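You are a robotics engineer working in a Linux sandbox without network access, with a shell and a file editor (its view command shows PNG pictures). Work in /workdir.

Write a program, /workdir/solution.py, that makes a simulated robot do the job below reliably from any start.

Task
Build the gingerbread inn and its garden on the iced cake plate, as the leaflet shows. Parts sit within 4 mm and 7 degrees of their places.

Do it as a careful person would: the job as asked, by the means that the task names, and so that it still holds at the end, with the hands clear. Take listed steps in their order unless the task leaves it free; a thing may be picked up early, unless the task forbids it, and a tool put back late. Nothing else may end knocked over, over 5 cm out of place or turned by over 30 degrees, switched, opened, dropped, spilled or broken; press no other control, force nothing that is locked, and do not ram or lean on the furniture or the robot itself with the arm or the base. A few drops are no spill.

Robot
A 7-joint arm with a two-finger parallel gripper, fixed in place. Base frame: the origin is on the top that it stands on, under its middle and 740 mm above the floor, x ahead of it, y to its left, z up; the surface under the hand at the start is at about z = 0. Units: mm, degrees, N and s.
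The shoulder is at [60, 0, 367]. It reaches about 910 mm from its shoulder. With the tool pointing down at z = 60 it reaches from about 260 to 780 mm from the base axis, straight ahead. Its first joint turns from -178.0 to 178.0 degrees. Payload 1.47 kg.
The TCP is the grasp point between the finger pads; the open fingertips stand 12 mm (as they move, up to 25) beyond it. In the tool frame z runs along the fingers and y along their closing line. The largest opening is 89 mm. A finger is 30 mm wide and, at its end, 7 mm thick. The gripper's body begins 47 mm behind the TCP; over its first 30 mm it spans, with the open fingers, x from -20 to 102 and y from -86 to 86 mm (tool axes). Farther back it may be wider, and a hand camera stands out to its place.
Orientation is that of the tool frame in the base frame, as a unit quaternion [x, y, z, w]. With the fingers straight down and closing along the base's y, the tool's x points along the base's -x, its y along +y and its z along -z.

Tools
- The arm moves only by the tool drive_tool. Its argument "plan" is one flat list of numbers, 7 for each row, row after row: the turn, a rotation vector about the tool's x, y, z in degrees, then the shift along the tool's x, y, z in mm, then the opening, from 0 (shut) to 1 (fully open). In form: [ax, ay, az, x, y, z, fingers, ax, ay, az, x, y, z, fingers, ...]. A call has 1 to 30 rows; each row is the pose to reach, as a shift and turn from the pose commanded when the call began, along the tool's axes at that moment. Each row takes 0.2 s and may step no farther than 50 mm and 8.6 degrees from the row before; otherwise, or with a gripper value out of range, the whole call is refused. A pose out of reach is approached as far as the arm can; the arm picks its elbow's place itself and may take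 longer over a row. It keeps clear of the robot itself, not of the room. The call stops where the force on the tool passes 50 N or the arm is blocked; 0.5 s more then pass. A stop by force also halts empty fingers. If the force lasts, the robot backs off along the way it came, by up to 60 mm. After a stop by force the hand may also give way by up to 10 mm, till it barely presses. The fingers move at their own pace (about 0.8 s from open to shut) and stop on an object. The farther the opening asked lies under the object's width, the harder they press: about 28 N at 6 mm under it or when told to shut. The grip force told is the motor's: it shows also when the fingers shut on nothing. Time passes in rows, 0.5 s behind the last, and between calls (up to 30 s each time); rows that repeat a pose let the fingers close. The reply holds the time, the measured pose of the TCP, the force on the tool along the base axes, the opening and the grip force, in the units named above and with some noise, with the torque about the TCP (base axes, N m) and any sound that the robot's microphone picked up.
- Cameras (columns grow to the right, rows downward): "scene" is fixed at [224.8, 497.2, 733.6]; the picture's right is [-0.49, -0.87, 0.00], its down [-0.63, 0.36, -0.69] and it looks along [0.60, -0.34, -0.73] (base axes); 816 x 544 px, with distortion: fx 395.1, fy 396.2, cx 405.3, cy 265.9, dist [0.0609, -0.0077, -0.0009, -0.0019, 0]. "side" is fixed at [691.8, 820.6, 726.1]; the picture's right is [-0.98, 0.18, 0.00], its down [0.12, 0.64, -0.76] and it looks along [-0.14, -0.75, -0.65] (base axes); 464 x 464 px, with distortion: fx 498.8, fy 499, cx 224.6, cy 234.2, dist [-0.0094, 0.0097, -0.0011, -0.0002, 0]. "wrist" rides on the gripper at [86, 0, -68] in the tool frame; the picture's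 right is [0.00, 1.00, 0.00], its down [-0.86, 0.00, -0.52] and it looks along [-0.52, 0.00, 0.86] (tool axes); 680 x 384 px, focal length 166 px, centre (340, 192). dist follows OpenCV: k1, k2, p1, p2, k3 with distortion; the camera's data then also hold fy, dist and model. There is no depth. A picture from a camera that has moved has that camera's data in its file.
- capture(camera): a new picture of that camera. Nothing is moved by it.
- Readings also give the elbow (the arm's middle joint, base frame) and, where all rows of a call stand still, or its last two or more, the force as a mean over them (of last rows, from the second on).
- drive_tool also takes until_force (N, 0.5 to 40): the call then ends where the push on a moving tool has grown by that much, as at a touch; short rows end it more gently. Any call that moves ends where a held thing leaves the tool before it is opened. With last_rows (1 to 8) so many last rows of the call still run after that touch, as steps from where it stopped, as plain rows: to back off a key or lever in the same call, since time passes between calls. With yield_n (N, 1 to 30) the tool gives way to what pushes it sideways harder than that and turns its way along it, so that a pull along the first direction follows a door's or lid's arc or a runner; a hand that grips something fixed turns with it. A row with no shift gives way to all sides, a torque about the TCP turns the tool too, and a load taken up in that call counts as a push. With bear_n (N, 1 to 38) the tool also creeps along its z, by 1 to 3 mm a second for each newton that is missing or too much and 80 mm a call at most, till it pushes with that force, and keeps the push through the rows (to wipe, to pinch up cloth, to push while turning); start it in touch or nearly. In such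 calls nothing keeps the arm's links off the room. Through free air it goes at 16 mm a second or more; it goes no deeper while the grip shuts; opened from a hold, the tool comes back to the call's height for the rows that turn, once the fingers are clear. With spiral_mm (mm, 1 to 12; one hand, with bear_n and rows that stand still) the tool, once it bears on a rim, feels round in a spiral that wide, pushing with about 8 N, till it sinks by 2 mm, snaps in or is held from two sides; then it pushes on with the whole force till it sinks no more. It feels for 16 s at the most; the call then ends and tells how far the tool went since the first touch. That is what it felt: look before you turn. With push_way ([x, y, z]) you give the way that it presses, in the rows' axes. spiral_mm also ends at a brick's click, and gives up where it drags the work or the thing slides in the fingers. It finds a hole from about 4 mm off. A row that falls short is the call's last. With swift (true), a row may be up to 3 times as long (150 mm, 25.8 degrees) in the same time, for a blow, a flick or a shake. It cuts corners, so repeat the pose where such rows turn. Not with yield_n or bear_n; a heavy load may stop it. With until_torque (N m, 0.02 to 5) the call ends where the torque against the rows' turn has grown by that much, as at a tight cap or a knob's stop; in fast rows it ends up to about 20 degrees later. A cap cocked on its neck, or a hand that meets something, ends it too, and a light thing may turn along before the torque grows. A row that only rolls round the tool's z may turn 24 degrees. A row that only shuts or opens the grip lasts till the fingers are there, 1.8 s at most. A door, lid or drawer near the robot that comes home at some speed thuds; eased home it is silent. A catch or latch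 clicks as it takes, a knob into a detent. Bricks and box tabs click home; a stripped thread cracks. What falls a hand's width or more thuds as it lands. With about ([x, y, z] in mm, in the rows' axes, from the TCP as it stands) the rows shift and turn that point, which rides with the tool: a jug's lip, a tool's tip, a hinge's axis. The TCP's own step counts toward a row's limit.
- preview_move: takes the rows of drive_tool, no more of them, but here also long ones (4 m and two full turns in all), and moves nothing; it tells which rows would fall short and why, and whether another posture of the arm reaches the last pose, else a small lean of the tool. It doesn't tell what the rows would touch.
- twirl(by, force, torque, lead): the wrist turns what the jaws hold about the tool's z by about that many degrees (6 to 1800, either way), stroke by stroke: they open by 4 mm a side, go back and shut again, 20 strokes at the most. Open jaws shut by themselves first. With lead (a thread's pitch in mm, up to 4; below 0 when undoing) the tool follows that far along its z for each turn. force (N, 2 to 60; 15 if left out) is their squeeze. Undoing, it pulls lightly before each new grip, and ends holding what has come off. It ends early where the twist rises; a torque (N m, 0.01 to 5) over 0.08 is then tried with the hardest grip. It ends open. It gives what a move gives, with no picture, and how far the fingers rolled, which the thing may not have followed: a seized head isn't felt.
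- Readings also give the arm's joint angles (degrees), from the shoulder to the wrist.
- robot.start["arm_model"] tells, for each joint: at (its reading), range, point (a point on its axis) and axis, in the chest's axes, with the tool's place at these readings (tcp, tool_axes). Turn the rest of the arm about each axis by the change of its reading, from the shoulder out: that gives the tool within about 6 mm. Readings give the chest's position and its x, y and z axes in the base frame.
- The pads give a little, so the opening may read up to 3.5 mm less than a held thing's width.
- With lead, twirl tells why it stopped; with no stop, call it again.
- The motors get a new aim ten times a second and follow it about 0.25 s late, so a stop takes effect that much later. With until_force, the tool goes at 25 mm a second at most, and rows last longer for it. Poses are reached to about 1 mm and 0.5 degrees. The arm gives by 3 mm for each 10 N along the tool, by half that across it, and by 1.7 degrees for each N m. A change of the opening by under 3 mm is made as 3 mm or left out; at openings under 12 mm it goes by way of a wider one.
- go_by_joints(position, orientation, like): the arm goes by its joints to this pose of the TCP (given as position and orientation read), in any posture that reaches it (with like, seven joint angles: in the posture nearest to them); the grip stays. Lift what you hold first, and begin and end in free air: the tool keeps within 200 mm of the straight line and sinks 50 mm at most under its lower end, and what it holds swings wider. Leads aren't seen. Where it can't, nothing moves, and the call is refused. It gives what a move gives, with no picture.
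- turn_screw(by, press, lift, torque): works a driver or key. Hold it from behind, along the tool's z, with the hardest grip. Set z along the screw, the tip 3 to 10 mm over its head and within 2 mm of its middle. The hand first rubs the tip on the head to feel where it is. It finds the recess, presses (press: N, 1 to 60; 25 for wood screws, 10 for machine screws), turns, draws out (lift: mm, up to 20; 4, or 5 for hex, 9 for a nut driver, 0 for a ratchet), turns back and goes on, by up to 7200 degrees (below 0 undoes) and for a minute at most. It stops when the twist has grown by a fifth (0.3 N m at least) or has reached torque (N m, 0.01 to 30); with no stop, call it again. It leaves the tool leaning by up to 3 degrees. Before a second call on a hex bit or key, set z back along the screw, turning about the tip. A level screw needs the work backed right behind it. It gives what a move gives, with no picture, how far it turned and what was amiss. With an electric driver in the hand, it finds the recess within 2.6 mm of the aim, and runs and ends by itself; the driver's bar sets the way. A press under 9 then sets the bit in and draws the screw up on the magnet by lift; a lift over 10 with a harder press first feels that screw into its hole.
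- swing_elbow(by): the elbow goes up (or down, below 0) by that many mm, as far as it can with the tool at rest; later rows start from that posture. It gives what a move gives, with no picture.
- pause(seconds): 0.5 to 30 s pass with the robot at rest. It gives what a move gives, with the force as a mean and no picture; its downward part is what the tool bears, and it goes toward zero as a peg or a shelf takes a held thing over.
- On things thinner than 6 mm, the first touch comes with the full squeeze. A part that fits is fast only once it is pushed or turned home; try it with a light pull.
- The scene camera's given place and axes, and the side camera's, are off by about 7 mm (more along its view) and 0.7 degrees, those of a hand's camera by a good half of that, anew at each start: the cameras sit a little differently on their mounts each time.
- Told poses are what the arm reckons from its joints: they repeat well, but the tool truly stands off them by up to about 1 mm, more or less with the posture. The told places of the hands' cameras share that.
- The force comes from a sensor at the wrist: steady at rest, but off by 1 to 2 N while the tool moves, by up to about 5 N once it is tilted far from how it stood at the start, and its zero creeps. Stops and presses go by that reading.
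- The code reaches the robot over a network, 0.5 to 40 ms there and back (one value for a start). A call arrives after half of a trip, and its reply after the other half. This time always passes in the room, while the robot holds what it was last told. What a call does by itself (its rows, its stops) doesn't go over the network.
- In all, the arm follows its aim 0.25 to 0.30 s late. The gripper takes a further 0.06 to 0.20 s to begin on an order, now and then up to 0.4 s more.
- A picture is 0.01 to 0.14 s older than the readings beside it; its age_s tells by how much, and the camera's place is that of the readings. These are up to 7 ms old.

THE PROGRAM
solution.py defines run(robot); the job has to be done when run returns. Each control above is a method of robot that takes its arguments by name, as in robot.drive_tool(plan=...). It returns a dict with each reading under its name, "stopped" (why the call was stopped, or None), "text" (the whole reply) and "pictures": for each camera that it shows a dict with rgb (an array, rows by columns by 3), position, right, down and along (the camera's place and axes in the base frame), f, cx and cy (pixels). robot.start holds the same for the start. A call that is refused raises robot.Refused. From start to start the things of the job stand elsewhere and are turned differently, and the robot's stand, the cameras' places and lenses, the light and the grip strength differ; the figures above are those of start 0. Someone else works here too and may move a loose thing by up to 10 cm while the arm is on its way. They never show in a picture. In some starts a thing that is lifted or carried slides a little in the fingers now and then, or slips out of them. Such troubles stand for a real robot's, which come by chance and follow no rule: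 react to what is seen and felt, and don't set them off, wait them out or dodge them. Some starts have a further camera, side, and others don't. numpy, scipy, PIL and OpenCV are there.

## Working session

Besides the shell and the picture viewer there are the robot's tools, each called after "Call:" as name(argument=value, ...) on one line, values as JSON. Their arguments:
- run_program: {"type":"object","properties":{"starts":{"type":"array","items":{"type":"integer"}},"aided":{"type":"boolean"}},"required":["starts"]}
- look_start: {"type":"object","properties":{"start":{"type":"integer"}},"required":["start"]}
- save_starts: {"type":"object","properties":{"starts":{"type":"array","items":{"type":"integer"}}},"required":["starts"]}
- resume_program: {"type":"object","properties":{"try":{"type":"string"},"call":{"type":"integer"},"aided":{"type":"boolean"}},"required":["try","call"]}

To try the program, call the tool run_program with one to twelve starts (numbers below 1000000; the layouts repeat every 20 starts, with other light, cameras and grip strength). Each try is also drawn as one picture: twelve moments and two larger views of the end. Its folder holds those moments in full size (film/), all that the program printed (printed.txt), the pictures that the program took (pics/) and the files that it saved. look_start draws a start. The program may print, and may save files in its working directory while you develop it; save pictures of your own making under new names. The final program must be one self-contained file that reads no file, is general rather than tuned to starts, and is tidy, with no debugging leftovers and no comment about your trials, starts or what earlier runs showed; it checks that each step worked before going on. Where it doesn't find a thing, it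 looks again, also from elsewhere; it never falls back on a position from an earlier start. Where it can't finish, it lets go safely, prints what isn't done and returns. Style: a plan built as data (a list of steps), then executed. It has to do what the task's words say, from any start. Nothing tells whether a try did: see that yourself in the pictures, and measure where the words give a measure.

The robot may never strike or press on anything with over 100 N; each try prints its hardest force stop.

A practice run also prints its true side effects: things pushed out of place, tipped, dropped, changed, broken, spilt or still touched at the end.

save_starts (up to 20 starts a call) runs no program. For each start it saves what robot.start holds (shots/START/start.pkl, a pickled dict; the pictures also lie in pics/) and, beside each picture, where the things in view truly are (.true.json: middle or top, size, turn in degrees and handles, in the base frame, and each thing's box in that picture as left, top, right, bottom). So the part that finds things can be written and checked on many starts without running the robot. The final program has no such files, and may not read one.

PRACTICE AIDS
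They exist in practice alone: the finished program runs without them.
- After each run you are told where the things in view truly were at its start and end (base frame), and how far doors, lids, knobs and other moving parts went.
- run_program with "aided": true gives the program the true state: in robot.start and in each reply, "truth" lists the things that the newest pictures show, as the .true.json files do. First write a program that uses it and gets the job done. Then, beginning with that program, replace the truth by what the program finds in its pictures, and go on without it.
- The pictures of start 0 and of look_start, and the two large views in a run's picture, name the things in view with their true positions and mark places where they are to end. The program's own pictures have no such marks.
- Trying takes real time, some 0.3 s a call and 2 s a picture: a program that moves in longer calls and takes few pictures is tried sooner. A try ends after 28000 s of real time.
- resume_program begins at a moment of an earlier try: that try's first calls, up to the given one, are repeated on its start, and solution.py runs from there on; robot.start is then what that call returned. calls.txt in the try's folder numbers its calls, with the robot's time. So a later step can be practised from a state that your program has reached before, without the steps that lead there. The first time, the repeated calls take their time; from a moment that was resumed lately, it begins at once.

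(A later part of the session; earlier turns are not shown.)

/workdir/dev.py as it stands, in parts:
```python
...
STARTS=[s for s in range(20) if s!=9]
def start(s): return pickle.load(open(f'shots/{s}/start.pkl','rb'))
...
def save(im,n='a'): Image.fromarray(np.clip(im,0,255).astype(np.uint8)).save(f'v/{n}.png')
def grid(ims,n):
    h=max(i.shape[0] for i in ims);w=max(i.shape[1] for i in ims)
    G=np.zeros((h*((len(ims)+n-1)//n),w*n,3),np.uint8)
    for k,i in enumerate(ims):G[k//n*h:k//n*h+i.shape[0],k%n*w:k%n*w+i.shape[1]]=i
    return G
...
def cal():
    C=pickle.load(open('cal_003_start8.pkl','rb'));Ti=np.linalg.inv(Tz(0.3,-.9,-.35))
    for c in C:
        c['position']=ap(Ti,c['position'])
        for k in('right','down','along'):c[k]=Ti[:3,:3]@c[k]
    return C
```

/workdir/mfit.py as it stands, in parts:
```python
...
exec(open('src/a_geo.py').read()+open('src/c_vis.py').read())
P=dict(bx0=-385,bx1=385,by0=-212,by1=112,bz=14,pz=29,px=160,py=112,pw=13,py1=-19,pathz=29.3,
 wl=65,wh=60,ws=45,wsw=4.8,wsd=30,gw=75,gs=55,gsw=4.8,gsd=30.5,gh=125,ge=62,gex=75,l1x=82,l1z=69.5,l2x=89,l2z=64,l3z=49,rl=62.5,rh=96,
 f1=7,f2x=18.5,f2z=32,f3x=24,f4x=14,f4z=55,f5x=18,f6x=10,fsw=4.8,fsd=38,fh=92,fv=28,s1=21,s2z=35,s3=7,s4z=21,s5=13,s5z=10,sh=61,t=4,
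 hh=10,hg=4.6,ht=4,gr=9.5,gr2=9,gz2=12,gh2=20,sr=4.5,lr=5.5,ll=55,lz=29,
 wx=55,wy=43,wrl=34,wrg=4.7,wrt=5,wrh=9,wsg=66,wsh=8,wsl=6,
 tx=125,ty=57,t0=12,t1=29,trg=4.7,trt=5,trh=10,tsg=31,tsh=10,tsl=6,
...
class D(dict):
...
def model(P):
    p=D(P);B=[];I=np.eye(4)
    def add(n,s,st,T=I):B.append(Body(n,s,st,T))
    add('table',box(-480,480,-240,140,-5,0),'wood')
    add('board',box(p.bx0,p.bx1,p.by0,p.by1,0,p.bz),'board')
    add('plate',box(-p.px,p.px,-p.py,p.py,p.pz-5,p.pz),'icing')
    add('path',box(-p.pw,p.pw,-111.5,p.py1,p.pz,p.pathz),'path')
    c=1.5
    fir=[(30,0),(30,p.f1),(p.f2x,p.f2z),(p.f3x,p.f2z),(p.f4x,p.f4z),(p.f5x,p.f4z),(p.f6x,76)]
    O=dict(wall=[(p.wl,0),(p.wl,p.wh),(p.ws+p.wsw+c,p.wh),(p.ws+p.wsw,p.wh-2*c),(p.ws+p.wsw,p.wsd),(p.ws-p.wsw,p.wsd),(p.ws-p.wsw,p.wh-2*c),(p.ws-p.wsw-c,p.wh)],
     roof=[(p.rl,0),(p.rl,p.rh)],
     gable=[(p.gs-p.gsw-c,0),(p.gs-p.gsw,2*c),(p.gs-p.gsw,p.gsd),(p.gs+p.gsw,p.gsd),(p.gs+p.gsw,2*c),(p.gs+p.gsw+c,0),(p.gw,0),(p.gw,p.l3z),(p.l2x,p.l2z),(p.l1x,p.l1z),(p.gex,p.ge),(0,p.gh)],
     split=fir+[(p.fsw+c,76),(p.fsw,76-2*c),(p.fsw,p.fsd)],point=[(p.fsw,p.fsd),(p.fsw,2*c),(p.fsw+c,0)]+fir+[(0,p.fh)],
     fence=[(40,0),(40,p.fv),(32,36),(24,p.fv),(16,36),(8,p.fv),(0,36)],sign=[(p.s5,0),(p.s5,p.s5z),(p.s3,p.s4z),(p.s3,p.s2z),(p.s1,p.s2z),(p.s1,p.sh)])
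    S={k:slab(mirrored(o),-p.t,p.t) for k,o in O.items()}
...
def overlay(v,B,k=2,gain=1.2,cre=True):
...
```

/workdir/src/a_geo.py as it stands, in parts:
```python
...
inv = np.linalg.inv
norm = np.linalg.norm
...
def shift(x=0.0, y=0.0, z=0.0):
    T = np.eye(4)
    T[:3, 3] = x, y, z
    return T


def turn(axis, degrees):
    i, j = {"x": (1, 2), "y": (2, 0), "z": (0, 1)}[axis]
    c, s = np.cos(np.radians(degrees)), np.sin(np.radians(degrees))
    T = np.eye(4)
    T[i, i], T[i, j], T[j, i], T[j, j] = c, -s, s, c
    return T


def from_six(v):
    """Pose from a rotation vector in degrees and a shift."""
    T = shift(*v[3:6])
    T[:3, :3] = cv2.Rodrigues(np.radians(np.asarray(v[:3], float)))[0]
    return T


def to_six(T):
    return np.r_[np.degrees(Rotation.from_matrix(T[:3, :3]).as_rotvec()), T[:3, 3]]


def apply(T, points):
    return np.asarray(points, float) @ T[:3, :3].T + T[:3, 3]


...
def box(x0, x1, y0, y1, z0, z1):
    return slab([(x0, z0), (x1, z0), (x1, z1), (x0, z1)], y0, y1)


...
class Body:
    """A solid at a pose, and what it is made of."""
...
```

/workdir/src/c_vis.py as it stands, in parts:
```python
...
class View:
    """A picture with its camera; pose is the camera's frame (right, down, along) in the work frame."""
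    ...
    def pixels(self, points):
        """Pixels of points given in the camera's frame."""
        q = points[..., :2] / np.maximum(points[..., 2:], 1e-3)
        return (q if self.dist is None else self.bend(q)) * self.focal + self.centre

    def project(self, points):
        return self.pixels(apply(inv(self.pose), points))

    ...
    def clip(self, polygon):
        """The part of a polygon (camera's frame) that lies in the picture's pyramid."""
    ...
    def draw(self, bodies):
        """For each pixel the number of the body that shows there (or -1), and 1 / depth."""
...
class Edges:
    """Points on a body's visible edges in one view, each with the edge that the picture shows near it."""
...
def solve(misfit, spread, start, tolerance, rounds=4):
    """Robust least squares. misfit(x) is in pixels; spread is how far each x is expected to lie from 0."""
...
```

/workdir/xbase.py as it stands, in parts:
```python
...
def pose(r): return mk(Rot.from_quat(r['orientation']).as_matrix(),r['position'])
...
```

View /workdir/v/a.png

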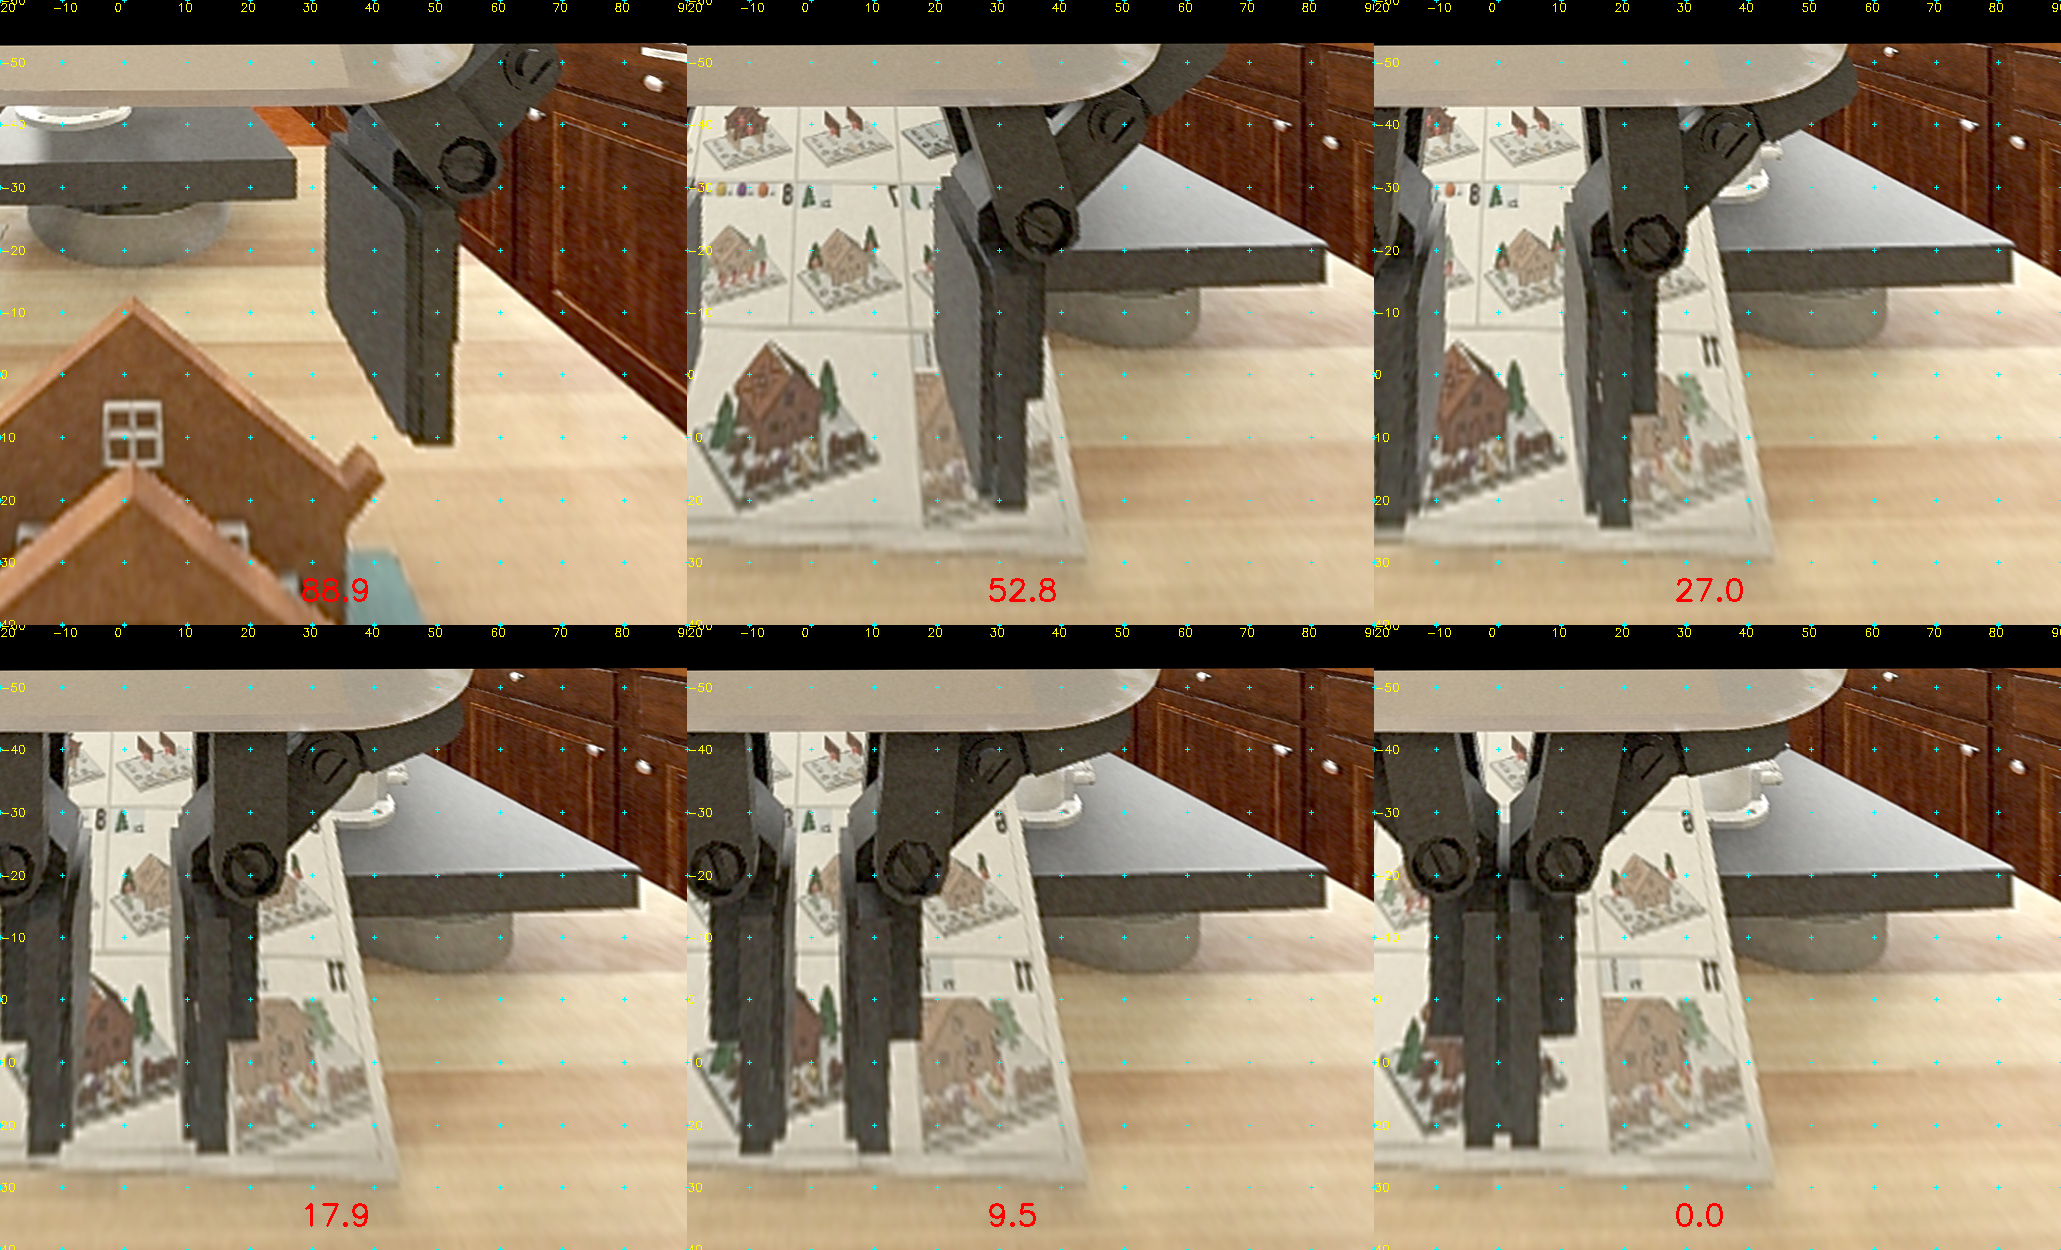

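```bash
cd /workdir && python3 - <<'E'
s=open('mfit.py').read()
s=s.replace("wy=43,wrl=34","wy=36,wrl=35").replace("ey=-100","ey=-95").replace("ky=-98","ky=-95").replace("ry=-58","ry=-56.5").replace("py1=-19","py1=-16").replace("pathz=29.3,","pathz=29.3,ix=159,iy=111,mz=27,mz0=24,")
s=s.replace("add('plate',box(-p.px,p.px,-p.py,p.py,p.pz-5,p.pz),'icing')","add('plate',box(-p.px,p.px,-p.py,p.py,p.mz0,p.mz),'icing');add('plate',box(-p.ix,p.ix,-p.iy,p.iy,p.mz,p.pz),'icing')").replace("-111.5,p.py1","-111,p.py1")
s+='''
MOUNT=shift(85.9,0,-68.4);MOUNT[:3,:3]=Rot.from_matrix(np.array([[0,1,0],[-.8563,0,-.5165],[-.5165,0,.8563]]).T).as_matrix()
def tipz(w): return -30.3+np.sqrt(55**2-(w/2-10)**2)
def hand(T,w):
    t=tipz(w);B=[]
    for a in(0,180):
        F=T@turn('z',a)
        B.append(Body('f',box(-17,17,w/2-1.5,w/2+10,t-45,t+1.5),'hand',F))
        B.append(Body('f',box(-17,17,w/2,w/2+45,-70,t-36),'hand',F))
    B.append(Body('f',box(-20,17,-80,80,-80,-41),'hand',T))
    return B
'''
open('mfit.py','w').write(s)
E
cat > t.py <<'E'
from mfit import *
import scipy.sparse as sp, scipy.sparse.linalg as spl,sys
C=cal()[13:]
Mt=MOUNT@from_six([0.41,-0.01,0.34,1.95,0.75,4.05])
V=[View(c) for c in C];N=len(V)
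keys=[k for k in P if k not in('bz','ht_','wh','gh','rh','fh','sh','t')];P0=dict(P);dv=np.zeros((N,6))
def verts(P): return np.vstack([apply(b.pose,b.shape.points) for b in model(P)])
for it,(reach,tol,cre) in enumerate([(4,2,False),(3,1,True),(2,.7,True),(2,.5,True),(2,.4,True),(2,.4,True)]):
    B=model(P);off=np.cumsum([0]+[len(b.shape.points) for b in B]);V0=verts(P)
    dV=np.array([(verts({**P,k:P[k]+.01})-V0)/.01 for k in keys])
    Js=[];rs=[]
    for i,v in enumerate(V):
        v.pose=v.told@from_six(dv[i]);BB=B+hand(v.pose@inv(Mt),88.9);dr=v.draw(BB);E=[]
        for n,b in enumerate(B):
            if b.name=='table' or (b.name=='sign' and i>=N-1):continue
            e=Edges(v,BB,n,dr,reach,cre)
            if len(e.points):E.append((e.ends+off[n],e.share,e.seen,e.out))
        ends,sh,seen,out=[np.concatenate(a) for a in zip(*E)]
        X=V0[ends[:,0]]*(1-sh[:,None])+V0[ends[:,1]]*sh[:,None]
        d=norm(X-v.pose[:3,3],axis=1);k=d<330;ends,sh,seen,out,X=ends[k],sh[k],seen[k],out[k],X[k]
        f=lambda X,d6:((v.pixels(apply(inv(v.told@from_six(d6)),X))-seen)*out).sum(1)
        r=f(X,dv[i]);G=np.array([(f(X+e*.01,dv[i])-r)/.01 for e in np.eye(3)]).T
        Jp=np.einsum('knc,nc->nk',dV[:,ends[:,0]]*(1-sh[:,None])+dV[:,ends[:,1]]*sh[:,None],G)
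        Jv=np.zeros((len(r),6*N));Jv[:,6*i:6*i+6]=np.array([(f(X,dv[i]+e*.01)-r)/.01 for e in np.eye(6)]).T
        Js.append(sp.csr_matrix(np.c_[Jp,Jv]));rs.append(r)
    J=sp.vstack(Js).tocsr();r=np.concatenate(rs)
    x=np.r_[[P[k]-P0[k] for k in keys],dv.ravel()];s=np.r_[np.full(len(keys),1.),np.tile([.05,.05,.05,.3,.3,.3],N)];dx=0*x
    for _ in range(8):
        w=1/(1+((r+J@dx)/tol)**2)**2/tol**2/4
        H=(J.T@sp.diags(w)@J).toarray()+np.diag(s**-2.);dx=-np.linalg.solve(H,J.T@(w*r)+x/s**2)
    for k,d in zip(keys,dx):P[k]+=d
    dv+=dx[len(keys):].reshape(N,6);print(it,len(r),np.median(abs(r)),dv.std(0))
json.dump(P,open('P.json','w'))
print(' '.join(f'{k}={P[k]:.1f}' for k in P))
for c,v,d in zip(C,V,dv):
    T=v.told@from_six(d);c.update(position=T[:3,3],right=T[:3,0],down=T[:3,1],along=T[:3,2])
pickle.dump(C,open('cal2.pkl','wb'))
E
time python3 t.py >/dev/null; python3 t.py
```

```text
0 28661 0.514916348925361 [0.01 0.02 0.01 0.17 0.13 0.17]
1 90429 0.4441757774172266 [0.03 0.03 0.03 0.27 0.25 0.29]
2 91185 0.3243052114907839 [0.03 0.04 0.03 0.31 0.28 0.32]
3 90368 0.3133034987734913 [0.03 0.04 0.04 0.35 0.31 0.35]
4 90926 0.30150533560632087 [0.03 0.04 0.04 0.38 0.33 0.38]
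5 90581 0.30009470609184463 [0.04 0.04 0.04 0.37 0.33 0.38]
bx0=-389.7 bx1=389.3 by0=-209.6 by1=119.0 bz=14.0 pz=30.2 px=160.0 py=111.0 pw=13.1 py1=-15.5 pathz=30.6 ix=158.8 iy=110.7 mz=26.2 mz0=25.5 wl=64.6 wh=60.0 ws=45.0 wsw=5.0 wsd=29.3 gw=74.5 gs=55.0 gsw=5.0 gsd=30.7 gh=125.0 ge=61.2 gex=75.2 l1x=82.1 l1z=69.9 l2x=88.6 l2z=64.5 l3z=48.0 rl=62.1 rh=96.0 f1=11.1 f2x=18.5 f2z=30.4 f3x=24.4 f4x=13.7 f4z=53.5 f5x=18.6 f6x=10.4 fsw=5.0 fsd=36.7 fh=92.0 fv=27.7 s1=20.7 s2z=35.7 s3=5.3 s4z=21.2 s5=11.5 s5z=10.9 sh=61.0 t=4.0 hh=11.7 hg=6.5 ht=4.2 gr=8.6 gr2=8.9 gz2=10.8 gh2=21.4 sr=4.6 lr=4.2 ll=55.2 lz=28.6 wx=55.0 wy=35.5 wrl=32.5 wrg=4.7 wrt=5.3 wrh=8.5 wsg=66.1 wsh=7.4 wsl=5.7 tx=124.6 ty=55.8 t0=11.7 t1=28.8 trg=5.4 trt=2.6 trh=7.2 tsg=29.5 tsh=7.8 tsl=7.6 ex=94.0 ey=-95.6 erl=30.7 erg=4.7 ert=5.2 erh=8.8 esg=40.6 esh=7.0 esl=5.6 nx=128.1 ny=-39.5 nrl=9.7 nrg=4.7 nrt=5.1 nrh=8.6 nsg=13.2 nsh=7.6 nsl=5.6 ch=2.9 cw=1.9 st=4.5 r1x=35.0 r2x=87.4 ry=-57.5 ro=13.3 ri=9.6 rz=4.9 kx=28.0 ky=-95.6 ko=9.6 ki=4.9 kz=13.1 kc=2.3 wall0.x=-280.4 wall0.y=-166.6 wall1.x=-280.4 wall1.y=-114.5 roof0.x=-280.3 roof0.y=-62.3 roof1.x=-280.4 roof1.y=-10.1 gable0.x=-280.4 gable0.y=42.0 gable1.x=-280.5 gable1.y=94.2 split0.x=225.2 split0.y=41.7 split1.x=325.3 split1.y=41.7 point0.x=225.1 point0.y=93.9 point1.x=325.4 point1.y=94.0 fence0.x=235.1 fence0.y=-62.6 fence1.x=235.1 fence1.y=-10.4 sign.x=335.5 sign.y=-24.4 yellow.x=-135.1 yellow.y=-169.7 orange.x=-80.0 orange.y=-169.8 red.x=-24.9 red.y=-169.7 purple.x=30.1 purple.y=-169.7 stick0.x=85.1 stick0.y=-169.7 stick1.x=140.1 stick1.y=-169.7 ridge.x=284.9 ridge.y=-171.2 hwall=29.7 hroof=29.6 hgable=30.2 hsplit=19.9 hpoint=25.0 hfence=29.7 hsign=11.7
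real	1m3.545s
user	1m2.887s
sys	0m0.820s
```

```bash
cd /workdir && cat > t2.py <<'E'
from mfit import *
C=pickle.load(open('cal2.pkl','rb'));B=model(P);ims=[]
def crop(i,pt,half=55,k=5):
    v=View(C[i-13]);u=v.project(np.array([pt],float))[0].astype(int);u=np.clip(u,half,np.array(v.size)-half)
    im=overlay(v,B,k,1.15);return im[(u[1]-half)*k:(u[1]+half)*k,(u[0]-half)*k:(u[0]+half)*k][::-1,::-1]
save(grid([crop(41,(125,55,35),50),crop(15,(125,55,35),50),crop(31,(-125,55,35),50),crop(48,(128,-40,35),50),
crop(58,(225,42,50),50),crop(60,(225,94,50),50),crop(62,(335,-25,45),50),crop(63,(285,-170,28),50),
crop(25,(285,-170,28),50),crop(49,(140,-170,40),50),crop(52,(-80,-170,24),50),crop(35,(-135,-170,24),50)],4))
E
python3 t2.py
```

```text
(no output)
```

View /workdir/v/a.png

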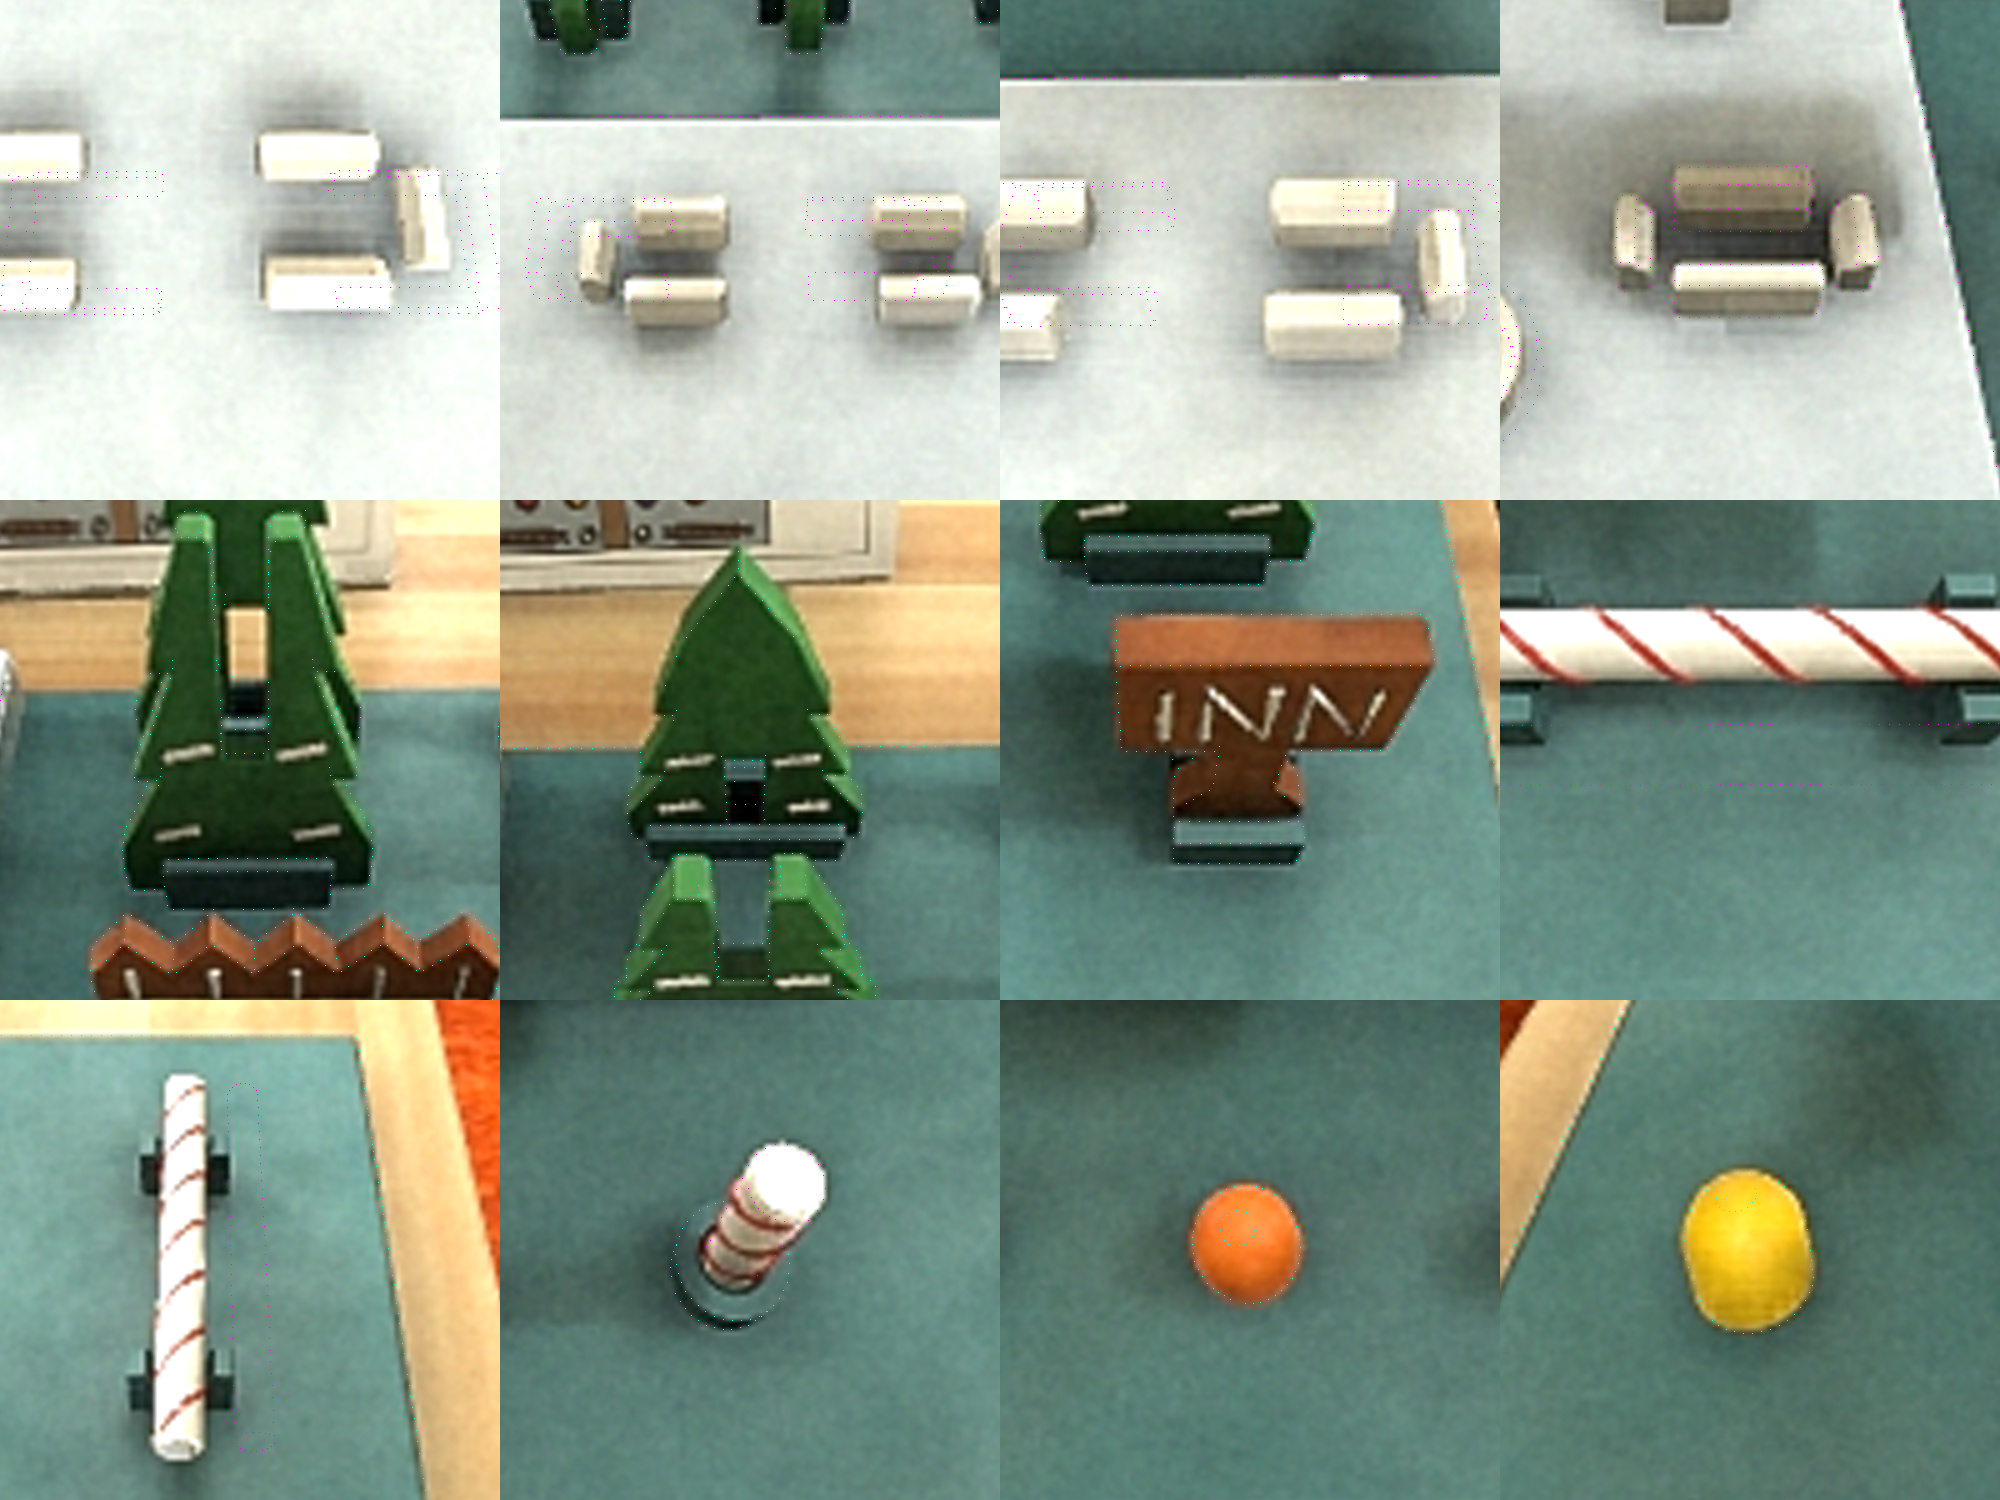

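```bash
cd /workdir && cp t.py fitkit.py && python3 - <<'E'
import json
P=json.load(open('P.json'))
P.update(tx=127.5,ty=46,t0=14,t1=28.5,trg=4.7,trt=5.2,trh=8.6,tsg=31,tsh=7.5,tsl=5.6,lr=5.5,lz=28,ll=56)
P['ridge.y']=-155
json.dump(P,open('P.json','w'))
E
python3 fitkit.py >/dev/null; python3 fitkit.py; python3 t2.py; python3 -c "
from PIL import Image
im=Image.open('v/a.png');w=Image.new('RGB',(2000,500));w.paste(im.crop((0,0,1000,500)),(0,0));w.paste(im.crop((1500,500,2000,1000)),(1000,0));w.paste(im.crop((0,1000,500,1500)),(1500,0));w.save('v/a.png')"
```

```text
0 29385 0.5081583384587237 [0.01 0.02 0.01 0.17 0.14 0.17]
1 93107 0.43316511039669336 [0.03 0.03 0.03 0.27 0.26 0.29]
2 93808 0.31680534006954986 [0.03 0.04 0.03 0.31 0.29 0.33]
3 93200 0.306515949835813 [0.03 0.04 0.04 0.35 0.32 0.36]
4 93449 0.2933134880991447 [0.04 0.04 0.04 0.38 0.34 0.38]
5 93234 0.2911999915117042 [0.04 0.04 0.04 0.38 0.34 0.38]
bx0=-389.6 bx1=389.3 by0=-209.6 by1=119.0 bz=14.0 pz=30.3 px=160.0 py=111.1 pw=13.1 py1=-15.5 pathz=30.6 ix=158.8 iy=110.7 mz=26.2 mz0=25.6 wl=64.6 wh=60.0 ws=45.0 wsw=5.1 wsd=29.3 gw=74.5 gs=55.0 gsw=5.0 gsd=30.8 gh=125.0 ge=61.3 gex=75.2 l1x=82.1 l1z=69.9 l2x=88.6 l2z=64.6 l3z=48.0 rl=62.1 rh=96.0 f1=11.4 f2x=18.4 f2z=30.4 f3x=24.4 f4x=13.6 f4z=53.5 f5x=18.6 f6x=10.4 fsw=5.0 fsd=36.2 fh=92.0 fv=27.8 s1=20.7 s2z=35.7 s3=5.1 s4z=21.5 s5=11.4 s5z=11.7 sh=61.0 t=4.0 hh=11.7 hg=6.5 ht=4.2 gr=8.6 gr2=8.9 gz2=10.7 gh2=21.4 sr=4.6 lr=5.1 ll=57.1 lz=29.5 wx=55.0 wy=35.5 wrl=32.5 wrg=4.7 wrt=5.3 wrh=8.5 wsg=66.1 wsh=7.4 wsl=5.7 tx=127.5 ty=45.7 t0=12.8 t1=28.5 trg=4.1 trt=6.0 trh=6.2 tsg=31.1 tsh=7.3 tsl=4.5 ex=95.1 ey=-95.6 erl=29.6 erg=4.7 ert=5.3 erh=8.7 esg=41.1 esh=7.7 esl=5.6 nx=128.1 ny=-39.5 nrl=9.8 nrg=4.7 nrt=5.1 nrh=8.5 nsg=13.2 nsh=7.6 nsl=5.6 ch=2.8 cw=2.0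 st=4.6 r1x=35.0 r2x=87.4 ry=-57.6 ro=13.4 ri=9.6 rz=4.9 kx=28.0 ky=-95.6 ko=9.6 ki=4.9 kz=13.1 kc=2.3 wall0.x=-280.4 wall0.y=-166.6 wall1.x=-280.3 wall1.y=-114.5 roof0.x=-280.3 roof0.y=-62.3 roof1.x=-280.4 roof1.y=-10.1 gable0.x=-280.4 gable0.y=42.0 gable1.x=-280.5 gable1.y=94.2 split0.x=225.2 split0.y=41.7 split1.x=325.4 split1.y=41.7 point0.x=225.1 point0.y=93.9 point1.x=325.5 point1.y=93.9 fence0.x=235.1 fence0.y=-62.6 fence1.x=235.1 fence1.y=-10.4 sign.x=335.5 sign.y=-24.4 yellow.x=-135.1 yellow.y=-169.7 orange.x=-80.0 orange.y=-169.8 red.x=-24.9 red.y=-169.7 purple.x=30.1 purple.y=-169.8 stick0.x=85.1 stick0.y=-169.7 stick1.x=140.1 stick1.y=-169.7 ridge.x=285.2 ridge.y=-154.9 hwall=29.6 hroof=29.6 hgable=30.7 hsplit=19.9 hpoint=24.9 hfence=29.7 hsign=11.7
```

View /workdir/v/a.png

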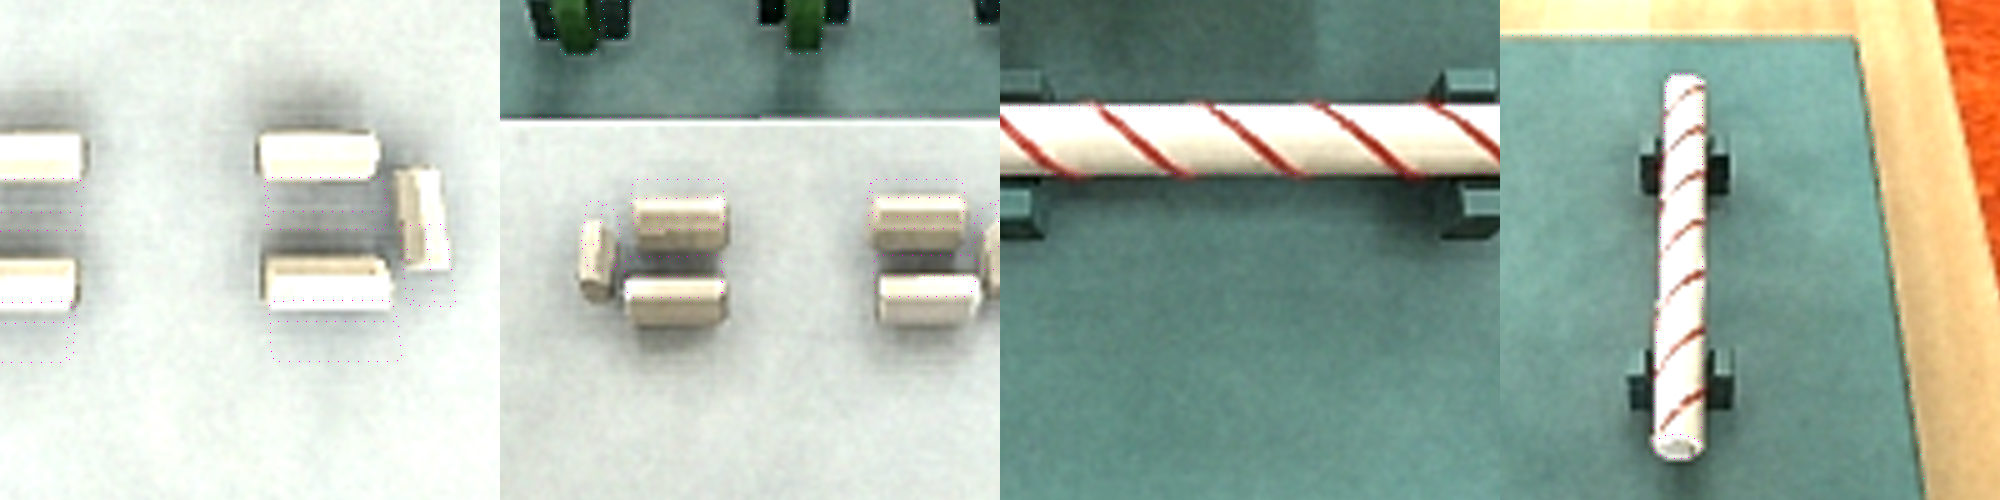

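```bash
cd /workdir && python3 - <<'E'
import json
P=json.load(open('P.json'))
P.update(tx=122,ty=45.6,t0=13,t1=28.5,trg=4.7,trt=5.2,trh=8.6,tsg=31,tsh=7.5,tsl=5.6)
json.dump(P,open('P.json','w'))
E
python3 fitkit.py | tail -1 | tr ' ' '\n' | grep -E '^(t[a-z01]*|l[a-z]|ridge..)=' | tr '\n' ' '
cat > t.py <<'E'
from mfit import *
Ms=[]
for s in STARTS:
    st=start(s);T=shift(*st['position']);T[:3,:3]=Rot.from_quat(st['orientation']).as_matrix()
    Ms.append(to_six(inv(MOUNT)@inv(T)@View(st['pictures']['wrist']).told))
print(np.mean(Ms,0),np.std(Ms,0));M=MOUNT@from_six(np.mean(Ms,0));np.set_printoptions(precision=4);print(M,np.degrees(np.arcsin(M[0,2])))
m=start(0)['arm_model'];p=np.array(m['point']);a=np.array(m['axis'])
print(norm(p[3]-p[1]),norm(p[5]-p[3]),p[5]-m['tcp'])
print([ (s,start(s)['chest position'],start(s)['arm_model']['point'][1]) for s in STARTS[:4]])
E
python3 t.py
```

```text
t=4.0 lr=5.1 ll=57.1 lz=29.5 tx=122.1 ty=45.7 t0=12.4 t1=27.7 trg=4.7 trt=5.3 trh=8.3 tsg=31.1 tsh=7.3 tsl=5.7 ridge.x=285.2 ridge.y=-154.8 [-0.04 -0.01  0.01 -0.44 -0.04  0.04] [0.06 0.05 0.07 0.13 0.16 0.17]
[[ -0.0003  -0.8559  -0.5171  85.9155]
 [  1.      -0.0002  -0.0002  -0.4446]
 [  0.      -0.5171   0.8559 -68.3482]
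 [  0.       0.       0.       1.    ]] -31.13795726617462
297.69838763419597 351.15197564587334 [-51.7  55.7 246.8]
[(0, [0.0, -0.1, 367.2], [60.0, 0.0, 0.0]), (1, [0.1, -0.2, 367.1], [60.0, 0.0, 0.0]), (2, [0.2, 0.2, 367.1], [60.0, 0.0, 0.0]), (3, [-0.2, 0.1, 367.0], [60.0, 0.0, 0.0])]
```

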